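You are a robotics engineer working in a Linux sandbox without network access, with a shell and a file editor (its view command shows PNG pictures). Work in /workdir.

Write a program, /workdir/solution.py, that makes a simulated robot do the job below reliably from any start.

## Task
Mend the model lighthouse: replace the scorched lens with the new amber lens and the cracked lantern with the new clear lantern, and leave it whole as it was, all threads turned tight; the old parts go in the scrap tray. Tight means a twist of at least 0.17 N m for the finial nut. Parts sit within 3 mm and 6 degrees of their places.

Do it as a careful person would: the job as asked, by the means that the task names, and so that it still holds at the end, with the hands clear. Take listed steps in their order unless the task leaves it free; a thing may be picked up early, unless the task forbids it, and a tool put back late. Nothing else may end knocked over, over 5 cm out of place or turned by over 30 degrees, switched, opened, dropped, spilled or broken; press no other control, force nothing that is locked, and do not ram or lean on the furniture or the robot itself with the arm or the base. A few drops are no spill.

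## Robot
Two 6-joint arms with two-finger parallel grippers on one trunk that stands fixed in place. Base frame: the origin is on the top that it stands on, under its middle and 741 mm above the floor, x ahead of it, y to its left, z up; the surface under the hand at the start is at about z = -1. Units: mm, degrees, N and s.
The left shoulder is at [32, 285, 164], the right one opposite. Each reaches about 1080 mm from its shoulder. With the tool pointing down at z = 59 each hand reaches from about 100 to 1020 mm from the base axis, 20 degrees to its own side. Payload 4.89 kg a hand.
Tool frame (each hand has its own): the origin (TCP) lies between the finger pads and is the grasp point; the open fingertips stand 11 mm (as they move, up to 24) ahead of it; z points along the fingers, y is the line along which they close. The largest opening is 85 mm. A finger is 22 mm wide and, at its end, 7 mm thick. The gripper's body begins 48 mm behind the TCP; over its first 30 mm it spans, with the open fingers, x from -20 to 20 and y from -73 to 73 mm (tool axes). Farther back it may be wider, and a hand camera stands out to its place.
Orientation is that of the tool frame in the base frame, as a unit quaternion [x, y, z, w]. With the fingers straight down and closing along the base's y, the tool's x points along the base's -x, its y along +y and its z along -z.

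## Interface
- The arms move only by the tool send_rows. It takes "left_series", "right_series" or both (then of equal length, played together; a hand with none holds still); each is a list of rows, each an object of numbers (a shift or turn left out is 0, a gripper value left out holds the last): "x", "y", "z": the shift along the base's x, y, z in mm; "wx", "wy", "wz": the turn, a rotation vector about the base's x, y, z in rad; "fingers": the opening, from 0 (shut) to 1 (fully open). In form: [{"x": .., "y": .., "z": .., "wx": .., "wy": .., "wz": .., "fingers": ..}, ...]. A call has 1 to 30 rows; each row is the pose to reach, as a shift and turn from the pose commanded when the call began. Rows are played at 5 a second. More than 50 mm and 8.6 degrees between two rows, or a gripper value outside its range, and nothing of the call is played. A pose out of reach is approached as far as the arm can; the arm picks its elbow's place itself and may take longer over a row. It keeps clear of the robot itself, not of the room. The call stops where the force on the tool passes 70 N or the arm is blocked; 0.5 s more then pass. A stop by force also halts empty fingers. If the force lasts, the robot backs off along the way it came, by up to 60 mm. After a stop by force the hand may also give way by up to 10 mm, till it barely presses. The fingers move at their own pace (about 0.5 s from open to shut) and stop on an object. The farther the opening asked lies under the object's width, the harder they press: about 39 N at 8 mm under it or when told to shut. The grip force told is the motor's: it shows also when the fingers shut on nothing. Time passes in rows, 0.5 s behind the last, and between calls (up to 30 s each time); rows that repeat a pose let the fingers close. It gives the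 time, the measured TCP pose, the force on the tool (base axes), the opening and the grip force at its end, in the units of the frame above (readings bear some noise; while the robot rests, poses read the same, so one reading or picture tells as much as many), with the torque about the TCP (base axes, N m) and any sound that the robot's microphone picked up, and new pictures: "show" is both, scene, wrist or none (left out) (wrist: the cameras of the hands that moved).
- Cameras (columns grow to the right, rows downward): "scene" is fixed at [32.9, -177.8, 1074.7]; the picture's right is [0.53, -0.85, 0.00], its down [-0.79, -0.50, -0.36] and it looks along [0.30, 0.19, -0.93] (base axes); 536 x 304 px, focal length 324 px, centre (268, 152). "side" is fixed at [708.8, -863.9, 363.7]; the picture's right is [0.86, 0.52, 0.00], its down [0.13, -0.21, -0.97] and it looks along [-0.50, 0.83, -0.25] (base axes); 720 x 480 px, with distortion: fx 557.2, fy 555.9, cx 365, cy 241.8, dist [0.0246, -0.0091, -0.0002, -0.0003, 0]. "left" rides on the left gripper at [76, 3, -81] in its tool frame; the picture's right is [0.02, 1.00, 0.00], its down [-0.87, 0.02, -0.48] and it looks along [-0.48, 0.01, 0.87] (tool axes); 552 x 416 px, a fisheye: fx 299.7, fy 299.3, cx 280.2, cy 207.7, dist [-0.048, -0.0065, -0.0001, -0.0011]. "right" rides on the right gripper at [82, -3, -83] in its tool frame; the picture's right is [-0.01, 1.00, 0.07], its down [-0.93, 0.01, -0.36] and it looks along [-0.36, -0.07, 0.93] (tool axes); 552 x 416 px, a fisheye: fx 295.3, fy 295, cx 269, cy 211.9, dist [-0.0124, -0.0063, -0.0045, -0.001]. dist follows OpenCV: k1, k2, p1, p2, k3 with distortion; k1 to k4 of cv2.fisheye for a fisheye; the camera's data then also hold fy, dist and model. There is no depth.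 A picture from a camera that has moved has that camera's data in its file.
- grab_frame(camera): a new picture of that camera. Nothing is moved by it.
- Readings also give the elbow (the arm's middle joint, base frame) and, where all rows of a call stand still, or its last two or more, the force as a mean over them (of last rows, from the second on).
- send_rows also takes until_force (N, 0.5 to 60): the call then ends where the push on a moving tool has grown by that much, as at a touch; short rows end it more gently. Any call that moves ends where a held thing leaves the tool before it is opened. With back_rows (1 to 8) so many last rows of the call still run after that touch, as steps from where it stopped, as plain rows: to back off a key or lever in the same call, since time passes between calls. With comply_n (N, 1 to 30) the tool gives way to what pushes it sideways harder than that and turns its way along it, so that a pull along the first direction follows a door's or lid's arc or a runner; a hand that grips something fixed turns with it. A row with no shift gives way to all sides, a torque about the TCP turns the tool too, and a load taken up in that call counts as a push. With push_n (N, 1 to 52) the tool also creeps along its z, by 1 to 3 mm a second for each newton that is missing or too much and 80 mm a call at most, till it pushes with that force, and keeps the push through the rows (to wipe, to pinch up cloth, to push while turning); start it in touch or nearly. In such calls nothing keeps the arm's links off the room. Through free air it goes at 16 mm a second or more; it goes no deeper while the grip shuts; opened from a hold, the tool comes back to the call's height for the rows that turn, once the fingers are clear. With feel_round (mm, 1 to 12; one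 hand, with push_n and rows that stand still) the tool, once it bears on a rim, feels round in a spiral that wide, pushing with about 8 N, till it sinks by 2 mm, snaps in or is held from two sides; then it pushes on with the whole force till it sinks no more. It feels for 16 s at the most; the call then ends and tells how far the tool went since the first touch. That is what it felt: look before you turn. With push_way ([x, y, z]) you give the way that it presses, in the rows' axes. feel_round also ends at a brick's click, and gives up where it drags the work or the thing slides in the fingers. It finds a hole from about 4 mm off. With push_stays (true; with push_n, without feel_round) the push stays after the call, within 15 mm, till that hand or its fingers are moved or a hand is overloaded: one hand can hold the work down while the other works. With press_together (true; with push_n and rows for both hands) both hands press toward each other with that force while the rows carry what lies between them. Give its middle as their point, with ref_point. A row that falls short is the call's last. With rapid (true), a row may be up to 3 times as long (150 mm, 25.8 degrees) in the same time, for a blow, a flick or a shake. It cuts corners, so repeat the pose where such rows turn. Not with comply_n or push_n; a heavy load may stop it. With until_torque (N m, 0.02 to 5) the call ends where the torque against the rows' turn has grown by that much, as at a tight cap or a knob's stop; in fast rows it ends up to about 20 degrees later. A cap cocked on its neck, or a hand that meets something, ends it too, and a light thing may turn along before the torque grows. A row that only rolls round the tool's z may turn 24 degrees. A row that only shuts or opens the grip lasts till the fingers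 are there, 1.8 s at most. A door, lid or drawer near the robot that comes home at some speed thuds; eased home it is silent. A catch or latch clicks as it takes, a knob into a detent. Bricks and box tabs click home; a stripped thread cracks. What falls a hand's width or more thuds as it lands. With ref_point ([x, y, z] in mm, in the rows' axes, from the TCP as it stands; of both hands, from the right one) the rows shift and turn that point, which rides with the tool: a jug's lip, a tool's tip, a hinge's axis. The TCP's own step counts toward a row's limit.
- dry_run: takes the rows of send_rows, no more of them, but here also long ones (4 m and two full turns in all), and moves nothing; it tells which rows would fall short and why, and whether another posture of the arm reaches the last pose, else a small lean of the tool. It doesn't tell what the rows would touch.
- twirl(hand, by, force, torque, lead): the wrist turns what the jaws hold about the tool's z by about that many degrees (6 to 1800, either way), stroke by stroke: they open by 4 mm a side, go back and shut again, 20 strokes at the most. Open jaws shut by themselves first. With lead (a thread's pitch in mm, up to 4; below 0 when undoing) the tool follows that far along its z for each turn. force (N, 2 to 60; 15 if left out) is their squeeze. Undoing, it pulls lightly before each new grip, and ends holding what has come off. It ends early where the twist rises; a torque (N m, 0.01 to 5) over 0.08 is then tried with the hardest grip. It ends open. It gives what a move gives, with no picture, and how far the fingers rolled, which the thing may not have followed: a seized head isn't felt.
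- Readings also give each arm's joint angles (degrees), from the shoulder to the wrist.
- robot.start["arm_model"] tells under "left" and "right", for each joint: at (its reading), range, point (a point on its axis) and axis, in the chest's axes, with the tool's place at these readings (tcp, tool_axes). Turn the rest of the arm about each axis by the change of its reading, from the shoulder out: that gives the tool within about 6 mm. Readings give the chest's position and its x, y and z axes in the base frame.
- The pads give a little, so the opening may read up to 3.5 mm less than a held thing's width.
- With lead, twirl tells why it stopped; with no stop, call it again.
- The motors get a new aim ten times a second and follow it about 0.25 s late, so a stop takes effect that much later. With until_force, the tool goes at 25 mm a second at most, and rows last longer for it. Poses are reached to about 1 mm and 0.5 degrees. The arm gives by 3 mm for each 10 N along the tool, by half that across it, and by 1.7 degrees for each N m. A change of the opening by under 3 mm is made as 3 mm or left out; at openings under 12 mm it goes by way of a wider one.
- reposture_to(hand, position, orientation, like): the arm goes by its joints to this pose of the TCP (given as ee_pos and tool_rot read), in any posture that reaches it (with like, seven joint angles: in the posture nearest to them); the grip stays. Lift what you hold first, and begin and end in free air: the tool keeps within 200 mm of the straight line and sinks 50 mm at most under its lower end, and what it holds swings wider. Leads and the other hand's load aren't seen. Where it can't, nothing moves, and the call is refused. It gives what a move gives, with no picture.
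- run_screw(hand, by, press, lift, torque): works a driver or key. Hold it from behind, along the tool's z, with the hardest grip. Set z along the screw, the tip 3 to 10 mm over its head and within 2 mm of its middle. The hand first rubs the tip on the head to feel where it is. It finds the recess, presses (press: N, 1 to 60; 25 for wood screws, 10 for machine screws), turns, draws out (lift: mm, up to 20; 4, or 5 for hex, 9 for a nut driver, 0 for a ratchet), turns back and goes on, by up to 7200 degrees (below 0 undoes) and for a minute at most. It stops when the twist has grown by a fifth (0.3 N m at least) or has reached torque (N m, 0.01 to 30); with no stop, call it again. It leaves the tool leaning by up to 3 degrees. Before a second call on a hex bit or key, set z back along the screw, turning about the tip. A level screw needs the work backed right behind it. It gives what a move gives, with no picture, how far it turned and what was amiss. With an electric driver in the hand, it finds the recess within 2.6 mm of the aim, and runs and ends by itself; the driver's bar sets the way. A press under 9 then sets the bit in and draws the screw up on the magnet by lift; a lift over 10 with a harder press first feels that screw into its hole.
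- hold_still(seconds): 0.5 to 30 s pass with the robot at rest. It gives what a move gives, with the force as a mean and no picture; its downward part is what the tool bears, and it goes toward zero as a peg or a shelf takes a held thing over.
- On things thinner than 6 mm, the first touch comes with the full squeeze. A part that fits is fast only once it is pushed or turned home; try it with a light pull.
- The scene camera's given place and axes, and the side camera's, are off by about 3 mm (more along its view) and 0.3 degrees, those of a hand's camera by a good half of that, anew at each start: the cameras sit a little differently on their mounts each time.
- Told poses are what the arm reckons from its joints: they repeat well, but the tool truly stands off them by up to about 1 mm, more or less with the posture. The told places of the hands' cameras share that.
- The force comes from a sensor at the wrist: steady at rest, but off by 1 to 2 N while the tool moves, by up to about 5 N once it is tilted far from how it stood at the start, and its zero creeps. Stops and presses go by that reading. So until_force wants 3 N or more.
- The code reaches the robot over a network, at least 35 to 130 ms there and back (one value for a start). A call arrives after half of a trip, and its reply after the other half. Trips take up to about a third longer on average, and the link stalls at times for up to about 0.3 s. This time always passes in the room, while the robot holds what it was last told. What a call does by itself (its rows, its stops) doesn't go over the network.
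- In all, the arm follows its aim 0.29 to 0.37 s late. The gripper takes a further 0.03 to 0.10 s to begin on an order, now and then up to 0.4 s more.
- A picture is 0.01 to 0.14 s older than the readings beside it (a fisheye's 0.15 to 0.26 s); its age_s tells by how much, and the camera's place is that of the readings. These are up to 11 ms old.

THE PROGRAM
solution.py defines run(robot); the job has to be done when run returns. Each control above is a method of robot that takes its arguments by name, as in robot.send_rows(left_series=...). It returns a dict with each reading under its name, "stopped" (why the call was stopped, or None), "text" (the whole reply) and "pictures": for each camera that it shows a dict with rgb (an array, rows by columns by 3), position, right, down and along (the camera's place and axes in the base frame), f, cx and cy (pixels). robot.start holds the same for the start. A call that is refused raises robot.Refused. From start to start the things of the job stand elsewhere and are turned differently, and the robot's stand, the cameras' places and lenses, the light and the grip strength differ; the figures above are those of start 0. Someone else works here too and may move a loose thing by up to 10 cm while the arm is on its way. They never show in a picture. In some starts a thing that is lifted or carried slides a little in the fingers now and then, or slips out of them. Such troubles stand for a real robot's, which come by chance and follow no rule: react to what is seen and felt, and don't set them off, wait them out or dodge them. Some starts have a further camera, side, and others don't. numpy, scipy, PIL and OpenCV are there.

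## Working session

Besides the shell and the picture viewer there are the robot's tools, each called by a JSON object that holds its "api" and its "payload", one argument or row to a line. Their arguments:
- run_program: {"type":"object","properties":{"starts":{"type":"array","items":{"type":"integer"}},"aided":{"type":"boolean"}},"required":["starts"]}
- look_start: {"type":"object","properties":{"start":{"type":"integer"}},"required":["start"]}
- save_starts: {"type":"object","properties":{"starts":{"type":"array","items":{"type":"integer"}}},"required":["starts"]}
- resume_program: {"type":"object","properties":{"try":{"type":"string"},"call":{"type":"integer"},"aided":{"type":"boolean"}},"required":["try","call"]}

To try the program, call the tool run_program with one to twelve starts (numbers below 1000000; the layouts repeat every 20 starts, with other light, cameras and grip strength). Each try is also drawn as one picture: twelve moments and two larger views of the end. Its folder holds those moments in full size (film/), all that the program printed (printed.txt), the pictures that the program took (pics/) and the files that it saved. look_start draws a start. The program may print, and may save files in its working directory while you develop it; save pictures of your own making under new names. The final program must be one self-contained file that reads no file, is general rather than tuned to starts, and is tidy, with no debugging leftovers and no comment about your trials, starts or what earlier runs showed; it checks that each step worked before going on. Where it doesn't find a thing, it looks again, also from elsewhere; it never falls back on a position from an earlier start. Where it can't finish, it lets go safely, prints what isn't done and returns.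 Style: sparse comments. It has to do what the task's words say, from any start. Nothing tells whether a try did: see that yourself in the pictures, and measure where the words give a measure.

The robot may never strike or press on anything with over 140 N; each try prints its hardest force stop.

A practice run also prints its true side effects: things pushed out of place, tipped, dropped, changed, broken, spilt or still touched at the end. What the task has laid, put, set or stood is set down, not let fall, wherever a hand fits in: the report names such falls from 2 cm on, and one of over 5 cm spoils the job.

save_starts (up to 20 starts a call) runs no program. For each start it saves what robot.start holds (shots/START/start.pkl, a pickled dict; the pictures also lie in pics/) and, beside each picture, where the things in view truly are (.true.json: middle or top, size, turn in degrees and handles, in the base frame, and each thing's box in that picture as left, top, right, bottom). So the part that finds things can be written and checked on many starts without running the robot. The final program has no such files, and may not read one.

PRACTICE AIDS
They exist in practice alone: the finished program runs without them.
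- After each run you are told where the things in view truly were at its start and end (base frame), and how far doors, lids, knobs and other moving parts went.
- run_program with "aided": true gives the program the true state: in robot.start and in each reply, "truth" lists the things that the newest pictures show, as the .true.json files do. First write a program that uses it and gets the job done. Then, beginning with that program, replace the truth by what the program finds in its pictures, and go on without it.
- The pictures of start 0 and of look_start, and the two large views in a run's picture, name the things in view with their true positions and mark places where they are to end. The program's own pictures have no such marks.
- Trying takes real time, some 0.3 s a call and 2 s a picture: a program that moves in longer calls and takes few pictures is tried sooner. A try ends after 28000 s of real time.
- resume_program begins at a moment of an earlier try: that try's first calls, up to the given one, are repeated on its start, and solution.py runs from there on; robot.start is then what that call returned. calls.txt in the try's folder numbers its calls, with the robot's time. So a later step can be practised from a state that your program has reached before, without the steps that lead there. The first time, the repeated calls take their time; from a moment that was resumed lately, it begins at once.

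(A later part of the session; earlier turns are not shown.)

{"api": "run_program", "payload": {
  "starts": [130,131,132,133,134]
}}

```text
start 130: the program ran to its end; ended at 667 s after 534 calls; force stops 0; side effects: none; picture: runs/071_start130/film.png
truly, at the start (base frame, mm): lighthouse tower middle [157.0, -49.0, 73.0], turned -65.0 degrees; amber lens middle [325.0, 257.0, 8.0], turned -58.0 degrees; clear lantern middle [334.0, 196.0, 14.0], turned 165.0 degrees; lantern roof middle [156.0, -49.0, 133.0], turned -65.0 degrees; finial nut middle [156.0, -49.0, 155.0], turned -65.0 degrees; cracked lantern middle [156.0, -49.0, 104.0], turned -65.0 degrees; scrap tray top [307.0, -243.0, -5.0], turned -81.0 degrees; polishing cloth middle [402.0, -453.0, 9.0], its own corners [[480.0, -477.0, -8.0], [500.0, -404.0, 4.0], [294.0, -446.0, -8.0], [369.0, -566.0, -8.0]], 29% lying open; scrap tray middle [307.0, -243.0, 3.0], turned -81.0 degrees; spares tray middle [345.0, 225.0, -3.0], turned -91.0 degrees; red t-shirt middle [485.0, 465.0, 32.0], its own corners (two of the hem, then the upper outer ends) [[489.0, 539.0, -3.0], [500.0, 453.0, -3.0], [380.0, 456.0, -4.0], [569.0, 515.0, -4.0]], the middle of its top edge [409.0, 396.0, 0.0], 16% lying open; pen pot middle [387.0, -13.0, 40.0], turned -96.0 degrees
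truly, at the end (base frame, mm): lighthouse tower middle [155.0, -48.0, 73.0], turned -64.0 degrees; amber lens middle [155.0, -48.0, 105.0], turned -57.0 degrees; clear lantern middle [155.0, -48.0, 104.0], turned 162.0 degrees; lantern roof middle [155.0, -48.0, 133.0], turned -63.0 degrees; finial nut middle [155.0, -49.0, 155.0], turned 119.0 degrees; scorched lens middle [325.0, -194.0, 7.0], turned -123.0 degrees; cracked lantern middle [331.0, -274.0, 13.0], turned -123.0 degrees; scrap tray top [308.0, -242.0, -5.0], turned -81.0 degrees
The lighthouse is mended.

start 131: the program ran to its end; ended at 734 s after 595 calls; force stops 0; side effects: none; picture: runs/071_start131/film.png
truly, at the start (base frame, mm): lighthouse tower middle [301.0, 1.0, 79.0], turned -74.0 degrees; amber lens middle [269.0, 210.0, 15.0], turned 151.0 degrees; clear lantern middle [276.0, 160.0, 21.0], turned 31.0 degrees; lantern roof middle [300.0, 1.0, 139.0], turned -74.0 degrees; finial nut middle [300.0, 1.0, 160.0], turned -74.0 degrees; cracked lantern middle [300.0, 1.0, 110.0], turned -74.0 degrees; scrap tray top [276.0, -234.0, 3.0], turned -120.0 degrees; water jug middle [533.0, 132.0, 104.0], turned -117.0 degrees; book middle [581.0, -317.0, 98.0], turned 87.0 degrees; red t-shirt middle [370.0, 421.0, 40.0], its own corners (two of the hem, then the upper outer ends) [[365.0, 495.0, 4.0], [387.0, 411.0, 4.0], [268.0, 398.0, 4.0], [447.0, 482.0, 4.0]], the middle of its top edge [305.0, 343.0, 7.0], 16% lying open; shirt basket middle [361.0, 424.0, 29.0], turned -175.0 degrees
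truly, at the end (base frame, mm): lighthouse tower middle [302.0, 1.0, 79.0], turned -74.0 degrees; amber lens middle [301.0, 0.0, 111.0], turned 150.0 degrees; clear lantern middle [302.0, 0.0, 110.0], turned 31.0 degrees; lantern roof middle [301.0, 0.0, 138.0], turned -62.0 degrees; finial nut middle [301.0, 1.0, 160.0], turned -174.0 degrees; scorched lens middle [252.0, -222.0, 15.0], turned -57.0 degrees; cracked lantern middle [309.0, -215.0, 21.0], turned -121.0 degrees; scrap tray top [276.0, -234.0, 3.0], turned -120.0 degrees; scrap tray middle [276.0, -234.0, 12.0], turned -120.0 degrees
The lighthouse is mended.

start 132: the program ran to its end; ended at 602 s after 515 calls; force stops 0; side effects: none; picture: runs/071_start132/film.png
truly, at the start (base frame, mm): lighthouse tower middle [215.0, 10.0, 79.0], turned -97.0 degrees; amber lens middle [291.0, 262.0, 15.0], turned 9.0 degrees; clear lantern middle [253.0, 175.0, 20.0], turned -160.0 degrees; lantern roof middle [214.0, 10.0, 138.0], turned -97.0 degrees; finial nut middle [214.0, 10.0, 160.0], turned -97.0 degrees; cracked lantern middle [214.0, 10.0, 110.0], turned -97.0 degrees; scrap tray top [334.0, -259.0, 2.0], turned -74.0 degrees; small spray bottle middle [538.0, 202.0, 110.0], turned 21.0 degrees; red t-shirt middle [408.0, 444.0, 39.0], its own corners (two of the hem, then the upper outer ends) [[401.0, 518.0, 3.0], [425.0, 434.0, 3.0], [306.0, 418.0, 3.0], [483.0, 506.0, 3.0]], the middle of its top edge [345.0, 364.0, 6.0], 16% lying open; shirt basket middle [398.0, 447.0, 27.0], turned -174.0 degrees
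truly, at the end (base frame, mm): lighthouse tower middle [218.0, 11.0, 79.0], turned -96.0 degrees; amber lens middle [217.0, 11.0, 111.0], turned 8.0 degrees; clear lantern middle [217.0, 10.0, 110.0], turned -161.0 degrees; lantern roof middle [217.0, 11.0, 138.0], turned -90.0 degrees; finial nut middle [217.0, 11.0, 160.0], turned 107.0 degrees; scorched lens middle [342.0, -207.0, 14.0], turned -155.0 degrees; cracked lantern middle [359.0, -286.0, 20.0], turned -136.0 degrees; scrap tray top [334.0, -259.0, 2.0], turned -74.0 degrees; scrap tray middle [334.0, -259.0, 10.0], turned -74.0 degrees
The lighthouse is mended.

start 133: the program ran to its end; ended at 639 s after 534 calls; force stops 0; side effects: none; picture: runs/071_start133/film.png
truly, at the start (base frame, mm): lighthouse tower middle [315.0, 18.0, 77.0], turned -122.0 degrees; amber lens middle [324.0, 235.0, 14.0], turned -47.0 degrees; clear lantern middle [310.0, 144.0, 20.0], turned 4.0 degrees; lantern roof middle [315.0, 18.0, 135.0], turned -122.0 degrees; finial nut middle [315.0, 18.0, 156.0], turned -122.0 degrees; cracked lantern middle [315.0, 18.0, 107.0], turned -122.0 degrees; scrap tray top [332.0, -275.0, 3.0], turned -117.0 degrees; water jug middle [537.0, 220.0, 103.0], turned -6.0 degrees; red t-shirt middle [424.0, 450.0, 40.0], its own corners (two of the hem, then the upper outer ends) [[422.0, 524.0, 4.0], [441.0, 439.0, 4.0], [321.0, 431.0, 3.0], [504.0, 507.0, 3.0]], the middle of its top edge [356.0, 375.0, 7.0], 16% lying open; scrap tray middle [332.0, -275.0, 11.0], turned -117.0 degrees; shirt basket middle [415.0, 453.0, 27.0], turned -178.0 degrees
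truly, at the end (base frame, mm): lighthouse tower middle [315.0, 17.0, 77.0], turned -124.0 degrees; amber lens middle [315.0, 17.0, 108.0], turned -48.0 degrees; clear lantern middle [315.0, 17.0, 107.0], turned 3.0 degrees; lantern roof middle [314.0, 16.0, 135.0], turned -121.0 degrees; finial nut middle [315.0, 17.0, 156.0], turned 84.0 degrees; scorched lens middle [331.0, -321.0, 15.0], turned -137.0 degrees; cracked lantern middle [363.0, -253.0, 20.0], turned -162.0 degrees; scrap tray top [332.0, -275.0, 3.0], turned -117.0 degrees; scrap tray middle [332.0, -275.0, 11.0], turned -117.0 degrees
The lighthouse is mended.

start 134: the program ran to its end; ended at 756 s after 605 calls; force stops 0; side effects: none; picture: runs/071_start134/film.png
truly, at the start (base frame, mm): lighthouse tower middle [339.0, 92.0, 68.0], turned -80.0 degrees; amber lens middle [281.0, 314.0, 6.0], turned -127.0 degrees; clear lantern middle [285.0, 237.0, 12.0], turned 105.0 degrees; lantern roof middle [338.0, 91.0, 125.0], turned -80.0 degrees; finial nut middle [338.0, 91.0, 147.0], turned -80.0 degrees; cracked lantern middle [338.0, 91.0, 98.0], turned -80.0 degrees; scrap tray top [265.0, -112.0, -6.0], turned -52.0 degrees; washing-up liquid middle [586.0, -159.0, 103.0], turned -12.0 degrees; book middle [547.0, 263.0, 113.0], turned -57.0 degrees; red t-shirt middle [382.0, 519.0, 31.0], its own corners (two of the hem, then the upper outer ends) [[376.0, 592.0, -4.0], [399.0, 508.0, -4.0], [280.0, 494.0, -5.0], [459.0, 579.0, -5.0]], the middle of its top edge [317.0, 440.0, -2.0], 16% lying open; shirt basket middle [373.0, 522.0, 19.0], turned -175.0 degrees
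truly, at the end (base frame, mm): lighthouse tower middle [341.0, 95.0, 68.0], turned -84.0 degrees; amber lens middle [341.0, 94.0, 99.0], turned -132.0 degrees; clear lantern middle [340.0, 94.0, 98.0], turned 99.0 degrees; lantern roof middle [341.0, 95.0, 125.0], turned -88.0 degrees; finial nut middle [341.0, 94.0, 146.0], turned 134.0 degrees; scorched lens middle [262.0, -68.0, 6.0], turned -122.0 degrees; cracked lantern middle [298.0, -126.0, 12.0], turned -101.0 degrees; scrap tray top [265.0, -112.0, -6.0], turned -52.0 degrees
The lighthouse is mended.
```

{"api": "run_program", "payload": {
  "starts": [135,136,137,138,139,140,143,144]
}}

```text
start 135: the program ran to its end; ended at 612 s after 507 calls; force stops 0; side effects: none; picture: runs/072_start135/film.png
truly, at the start (base frame, mm): lighthouse tower middle [187.0, 42.0, 78.0], turned -68.0 degrees; amber lens middle [303.0, 280.0, 13.0], turned 21.0 degrees; clear lantern middle [338.0, 180.0, 19.0], turned 147.0 degrees; lantern roof middle [187.0, 41.0, 138.0], turned -68.0 degrees; finial nut middle [187.0, 41.0, 160.0], turned -68.0 degrees; cracked lantern middle [187.0, 41.0, 109.0], turned -68.0 degrees; scrap tray top [429.0, -172.0, 0.0], turned -84.0 degrees; cleaner bottle middle [650.0, -67.0, 122.0], turned 147.0 degrees; scrap tray middle [429.0, -172.0, 9.0], turned -84.0 degrees; red t-shirt middle [430.0, 495.0, 37.0], its own corners (two of the hem, then the upper outer ends) [[423.0, 569.0, 2.0], [447.0, 485.0, 2.0], [328.0, 470.0, 1.0], [506.0, 557.0, 1.0]], the middle of its top edge [366.0, 416.0, 5.0], 16% lying open; spares tray middle [330.0, 241.0, 2.0], turned -78.0 degrees; shirt basket middle [420.0, 498.0, 25.0], turned -174.0 degrees
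truly, at the end (base frame, mm): lighthouse tower middle [188.0, 42.0, 78.0], turned -68.0 degrees; amber lens middle [188.0, 42.0, 110.0], turned -15.0 degrees; clear lantern middle [187.0, 42.0, 109.0], turned 147.0 degrees; lantern roof middle [188.0, 42.0, 138.0], turned -62.0 degrees; finial nut middle [187.0, 42.0, 160.0], turned 117.0 degrees; scorched lens middle [449.0, -122.0, 13.0], turned -118.0 degrees; cracked lantern middle [451.0, -203.0, 19.0], turned -133.0 degrees; scrap tray top [429.0, -172.0, 0.0], turned -84.0 degrees
The lighthouse is mended.

start 136: the program ran to its end; ended at 748 s after 621 calls; force stops 0; side effects: none; picture: runs/072_start136/film.png
truly, at the start (base frame, mm): lighthouse tower middle [344.0, -37.0, 73.0], turned -86.0 degrees; amber lens middle [330.0, 251.0, 8.0], turned 169.0 degrees; clear lantern middle [309.0, 189.0, 14.0], turned 180.0 degrees; lantern roof middle [343.0, -37.0, 133.0], turned -86.0 degrees; finial nut middle [343.0, -37.0, 155.0], turned -86.0 degrees; cracked lantern middle [343.0, -37.0, 104.0], turned -86.0 degrees; scrap tray top [265.0, -241.0, -4.0], turned -108.0 degrees; book middle [534.0, 118.0, 92.0], turned -143.0 degrees; red t-shirt middle [469.0, 437.0, 33.0], its own corners (two of the hem, then the upper outer ends) [[478.0, 510.0, -3.0], [484.0, 423.0, -3.0], [365.0, 433.0, -3.0], [557.0, 482.0, -3.0]], the middle of its top edge [391.0, 374.0, 0.0], 16% lying open; spares tray middle [311.0, 208.0, -3.0], turned -98.0 degrees; shirt basket middle [461.0, 442.0, 21.0], turned 174.0 degrees
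truly, at the end (base frame, mm): lighthouse tower middle [346.0, -32.0, 73.0], turned -84.0 degrees; amber lens middle [346.0, -33.0, 105.0], turned -164.0 degrees; clear lantern middle [346.0, -33.0, 104.0], turned 175.0 degrees; lantern roof middle [346.0, -33.0, 133.0], turned -83.0 degrees; finial nut middle [346.0, -33.0, 155.0], turned -39.0 degrees; scorched lens middle [283.0, -263.0, 9.0], turned -170.0 degrees; cracked lantern middle [292.0, -214.0, 14.0], turned -112.0 degrees; scrap tray top [265.0, -241.0, -4.0], turned -108.0 degrees
The lighthouse is mended.

start 137: the program ran to its end; ended at 607 s after 505 calls; force stops 0; side effects: none; picture: runs/072_start137/film.png
truly, at the start (base frame, mm): lighthouse tower middle [364.0, -20.0, 76.0], turned -120.0 degrees; amber lens middle [283.0, 243.0, 10.0], turned -117.0 degrees; clear lantern middle [291.0, 150.0, 16.0], turned 7.0 degrees; lantern roof middle [363.0, -20.0, 137.0], turned -120.0 degrees; finial nut middle [363.0, -20.0, 160.0], turned -120.0 degrees; cracked lantern middle [363.0, -20.0, 108.0], turned -120.0 degrees; scrap tray top [296.0, -253.0, -3.0], turned -103.0 degrees; red t-shirt middle [390.0, 456.0, 34.0], its own corners (two of the hem, then the upper outer ends) [[388.0, 530.0, -1.0], [407.0, 444.0, -1.0], [287.0, 436.0, -2.0], [470.0, 512.0, -2.0]], the middle of its top edge [322.0, 380.0, 1.0], 16% lying open; shirt basket middle [381.0, 459.0, 22.0], turned -178.0 degrees; spares tray middle [276.0, 211.0, -1.0], turned -88.0 degrees
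truly, at the end (base frame, mm): lighthouse tower middle [366.0, -20.0, 76.0], turned -120.0 degrees; amber lens middle [365.0, -20.0, 109.0], turned -116.0 degrees; clear lantern middle [365.0, -20.0, 108.0], turned 6.0 degrees; lantern roof middle [366.0, -20.0, 137.0], turned -124.0 degrees; finial nut middle [365.0, -20.0, 160.0], turned 96.0 degrees; scorched lens middle [308.0, -299.0, 10.0], turned -106.0 degrees; cracked lantern middle [317.0, -223.0, 16.0], turned -173.0 degrees; scrap tray top [296.0, -253.0, -3.0], turned -103.0 degrees
The lighthouse is mended.

start 138: the program ran to its end; ended at 700 s after 562 calls; force stops 0; side effects: none; picture: runs/072_start138/film.png
truly, at the start (base frame, mm): lighthouse tower middle [303.0, 31.0, 76.0], turned -62.0 degrees; amber lens middle [370.0, 257.0, 11.0], turned 56.0 degrees; clear lantern middle [340.0, 162.0, 17.0], turned -98.0 degrees; lantern roof middle [302.0, 31.0, 136.0], turned -62.0 degrees; finial nut middle [302.0, 31.0, 158.0], turned -62.0 degrees; cracked lantern middle [302.0, 31.0, 107.0], turned -62.0 degrees; scrap tray top [389.0, -235.0, -2.0], turned -59.0 degrees; thick bleach bottle middle [597.0, 159.0, 127.0], turned 16.0 degrees; red t-shirt middle [473.0, 460.0, 36.0], its own corners (two of the hem, then the upper outer ends) [[479.0, 534.0, 0.0], [488.0, 447.0, 0.0], [368.0, 453.0, 0.0], [558.0, 508.0, 0.0]], the middle of its top edge [396.0, 393.0, 3.0], 16% lying open; shirt basket middle [464.0, 465.0, 27.0], turned 176.0 degrees; scrap tray middle [389.0, -235.0, 6.0], turned -59.0 degrees; spares tray middle [347.0, 212.0, 0.0], turned -103.0 degrees
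truly, at the end (base frame, mm): lighthouse tower middle [303.0, 32.0, 76.0], turned -62.0 degrees; amber lens middle [302.0, 32.0, 108.0], turned 56.0 degrees; clear lantern middle [302.0, 32.0, 107.0], turned -98.0 degrees; lantern roof middle [303.0, 32.0, 135.0], turned -62.0 degrees; finial nut middle [302.0, 32.0, 158.0], turned -9.0 degrees; scorched lens middle [391.0, -191.0, 11.0], turned -65.0 degrees; cracked lantern middle [420.0, -257.0, 16.0], turned -90.0 degrees; scrap tray top [389.0, -235.0, -2.0], turned -59.0 degrees
The lighthouse is mended.

start 139: the program ran to its end; ended at 778 s after 600 calls; force stops 0; side effects: none; picture: runs/072_start139/film.png
truly, at the start (base frame, mm): lighthouse tower middle [335.0, -73.0, 80.0], turned -122.0 degrees; amber lens middle [308.0, 182.0, 16.0], turned -47.0 degrees; clear lantern middle [313.0, 112.0, 22.0], turned -86.0 degrees; lantern roof middle [334.0, -73.0, 138.0], turned -122.0 degrees; finial nut middle [334.0, -73.0, 160.0], turned -122.0 degrees; cracked lantern middle [334.0, -73.0, 110.0], turned -122.0 degrees; scrap tray top [390.0, -309.0, 3.0], turned -58.0 degrees; small spray bottle middle [535.0, 179.0, 112.0], turned 135.0 degrees; washing-up liquid middle [694.0, -437.0, 112.0], turned -140.0 degrees; cleaner bottle middle [628.0, -101.0, 125.0], turned -63.0 degrees; spares tray middle [319.0, 164.0, 5.0], turned -93.0 degrees; polishing cloth middle [482.0, -525.0, 17.0], its own corners [[562.0, -536.0, 0.0], [571.0, -461.0, 12.0], [373.0, -535.0, 0.0], [466.0, -642.0, 0.0]], 29% lying open; scrap tray middle [390.0, -309.0, 12.0], turned -58.0 degrees; red t-shirt middle [419.0, 395.0, 41.0], its own corners (two of the hem, then the upper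 outer ends) [[412.0, 468.0, 5.0], [437.0, 385.0, 5.0], [318.0, 369.0, 5.0], [495.0, 457.0, 5.0]], the middle of its top edge [356.0, 315.0, 8.0], 16% lying open
truly, at the end (base frame, mm): lighthouse tower middle [336.0, -73.0, 80.0], turned -124.0 degrees; amber lens middle [336.0, -73.0, 111.0], turned -49.0 degrees; clear lantern middle [335.0, -73.0, 110.0], turned -92.0 degrees; lantern roof middle [336.0, -73.0, 138.0], turned -124.0 degrees; finial nut middle [335.0, -73.0, 160.0], turned 143.0 degrees; scorched lens middle [387.0, -263.0, 16.0], turned -123.0 degrees; cracked lantern middle [421.0, -329.0, 21.0], turned 121.0 degrees; scrap tray top [390.0, -309.0, 3.0], turned -58.0 degrees
The lighthouse is mended.

start 140: the program ran to its end; ended at 685 s after 555 calls; force stops 0; side effects: none; picture: runs/072_start140/film.png
truly, at the start (base frame, mm): lighthouse tower middle [178.0, -48.0, 77.0], turned -122.0 degrees; amber lens middle [208.0, 191.0, 15.0], turned 10.0 degrees; clear lantern middle [226.0, 132.0, 21.0], turned 160.0 degrees; lantern roof middle [177.0, -48.0, 135.0], turned -122.0 degrees; finial nut middle [177.0, -48.0, 156.0], turned -122.0 degrees; cracked lantern middle [177.0, -48.0, 107.0], turned -122.0 degrees; scrap tray top [297.0, -332.0, 3.0], turned -87.0 degrees; book middle [433.0, 56.0, 99.0], turned -73.0 degrees; scrap tray middle [297.0, -332.0, 11.0], turned -87.0 degrees; polishing cloth middle [361.0, -510.0, 17.0], its own corners [[441.0, -525.0, 0.0], [453.0, -450.0, 11.0], [252.0, -516.0, 0.0], [341.0, -627.0, 0.0]], 29% lying open
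truly, at the end (base frame, mm): lighthouse tower middle [181.0, -51.0, 77.0], turned -112.0 degrees; amber lens middle [180.0, -51.0, 108.0], turned 15.0 degrees; clear lantern middle [181.0, -51.0, 107.0], turned 158.0 degrees; lantern roof middle [180.0, -52.0, 134.0], turned -120.0 degrees; finial nut middle [181.0, -51.0, 156.0], turned 56.0 degrees; scorched lens middle [322.0, -381.0, 15.0], turned 121.0 degrees; cracked lantern middle [310.0, -313.0, 20.0], turned -159.0 degrees; scrap tray top [297.0, -332.0, 3.0], turned -87.0 degrees; book middle [433.0, 56.0, 99.0], turned -73.0 degrees
The lighthouse is mended.

start 143: the program ran to its end; ended at 822 s after 633 calls; force stops 0; side effects: none; picture: runs/072_start143/film.png
truly, at the start (base frame, mm): lighthouse tower middle [177.0, -85.0, 78.0], turned -128.0 degrees; amber lens middle [195.0, 238.0, 13.0], turned -17.0 degrees; clear lantern middle [220.0, 128.0, 18.0], turned -27.0 degrees; lantern roof middle [176.0, -85.0, 137.0], turned -128.0 degrees; finial nut middle [176.0, -85.0, 159.0], turned -128.0 degrees; cracked lantern middle [176.0, -85.0, 109.0], turned -128.0 degrees; scrap tray top [220.0, -284.0, 0.0], turned -73.0 degrees; pen pot middle [482.0, -457.0, 45.0], turned 121.0 degrees; water jug middle [468.0, -111.0, 101.0], turned -166.0 degrees; polishing cloth middle [295.0, -484.0, 14.0], its own corners [[374.0, -505.0, -3.0], [391.0, -431.0, 9.0], [186.0, -482.0, -3.0], [266.0, -599.0, -3.0]], 29% lying open; scrap tray middle [220.0, -284.0, 9.0], turned -73.0 degrees
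truly, at the end (base frame, mm): lighthouse tower middle [179.0, -84.0, 78.0], turned -139.0 degrees; amber lens middle [178.0, -84.0, 110.0], turned -28.0 degrees; clear lantern middle [177.0, -83.0, 109.0], turned -43.0 degrees; lantern roof middle [177.0, -83.0, 137.0], turned -145.0 degrees; finial nut middle [178.0, -83.0, 159.0], turned -111.0 degrees; scorched lens middle [225.0, -232.0, 13.0], turned -79.0 degrees; cracked lantern middle [243.0, -310.0, 19.0], turned -156.0 degrees; scrap tray top [220.0, -285.0, 0.0], turned -73.0 degrees; water jug middle [468.0, -111.0, 101.0], turned -166.0 degrees
The lighthouse is mended.

start 144: the program ran to its end; ended at 810 s after 622 calls; force stops 0; side effects: none; picture: runs/072_start144/film.png
truly, at the start (base frame, mm): lighthouse tower middle [330.0, -138.0, 82.0], turned -81.0 degrees; amber lens middle [280.0, 131.0, 14.0], turned 128.0 degrees; clear lantern middle [272.0, 54.0, 20.0], turned 24.0 degrees; lantern roof middle [330.0, -139.0, 143.0], turned -81.0 degrees; finial nut middle [330.0, -139.0, 166.0], turned -81.0 degrees; cracked lantern middle [330.0, -139.0, 114.0], turned -81.0 degrees; scrap tray top [235.0, -377.0, 2.0], turned -88.0 degrees; small spray bottle middle [552.0, -33.0, 110.0], turned -141.0 degrees; polishing cloth middle [330.0, -568.0, 16.0], its own corners [[408.0, -591.0, -1.0], [428.0, -517.0, 10.0], [222.0, -562.0, -1.0], [298.0, -681.0, -1.0]], 29% lying open
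truly, at the end (base frame, mm): lighthouse tower middle [331.0, -140.0, 82.0], turned -95.0 degrees; amber lens middle [330.0, -140.0, 115.0], turned 107.0 degrees; clear lantern middle [330.0, -140.0, 114.0], turned 5.0 degrees; lantern roof middle [330.0, -141.0, 143.0], turned -88.0 degrees; finial nut middle [330.0, -140.0, 165.0], turned 127.0 degrees; scorched lens middle [256.0, -329.0, 14.0], turned -27.0 degrees; cracked lantern middle [249.0, -409.0, 20.0], turned -139.0 degrees; scrap tray top [235.0, -377.0, 2.0], turned -88.0 degrees; red t-shirt middle [405.0, 352.0, 39.0], its own corners (two of the hem, then the upper outer ends) [[409.0, 425.0, 3.0], [421.0, 339.0, 3.0], [301.0, 341.0, 3.0], [489.0, 402.0, 3.0]], the middle of its top edge [331.0, 283.0, 6.0], 16% lying open
The lighthouse is mended.
```

```bash
cd /workdir && cat > sheet.py <<'E'
import sys,glob,cv2,numpy as np,os
run,out=sys.argv[1],sys.argv[2]
fs=[f for f in sorted(glob.glob(f'runs/{run}/pics/*.png')) if not os.path.basename(f).startswith('000')]
keep=[];last=-9
for f in fs:
    n=int(os.path.basename(f)[:3])
    if n>last+1: keep.append(f)
    last=n
ims=[]
for f in keep[10:]:
    im=cv2.resize(cv2.imread(f)[60:416,98:454],(140,140),interpolation=cv2.INTER_AREA)
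    cv2.putText(im,os.path.basename(f)[:5],(2,12),0,0.4,(0,255,255),1); ims.append(im)
while len(ims)%13: ims.append(ims[0]*0)
cv2.imwrite(out,np.vstack([np.hstack(ims[j:j+13]) for j in range(0,len(ims),13)]))
E
python sheet.py 071_start131 s131.png; python sheet.py 071_start134 s134.png; python sheet.py 072_start136 s136.png; python sheet.py 072_start139 s139.png; python sheet.py 072_start143 s143.png; python sheet.py 072_start144 s144.png; python sheet.py 072_start140 s140.png; python sheet.py 072_start138 s138.png
```

```text
(no output)
```

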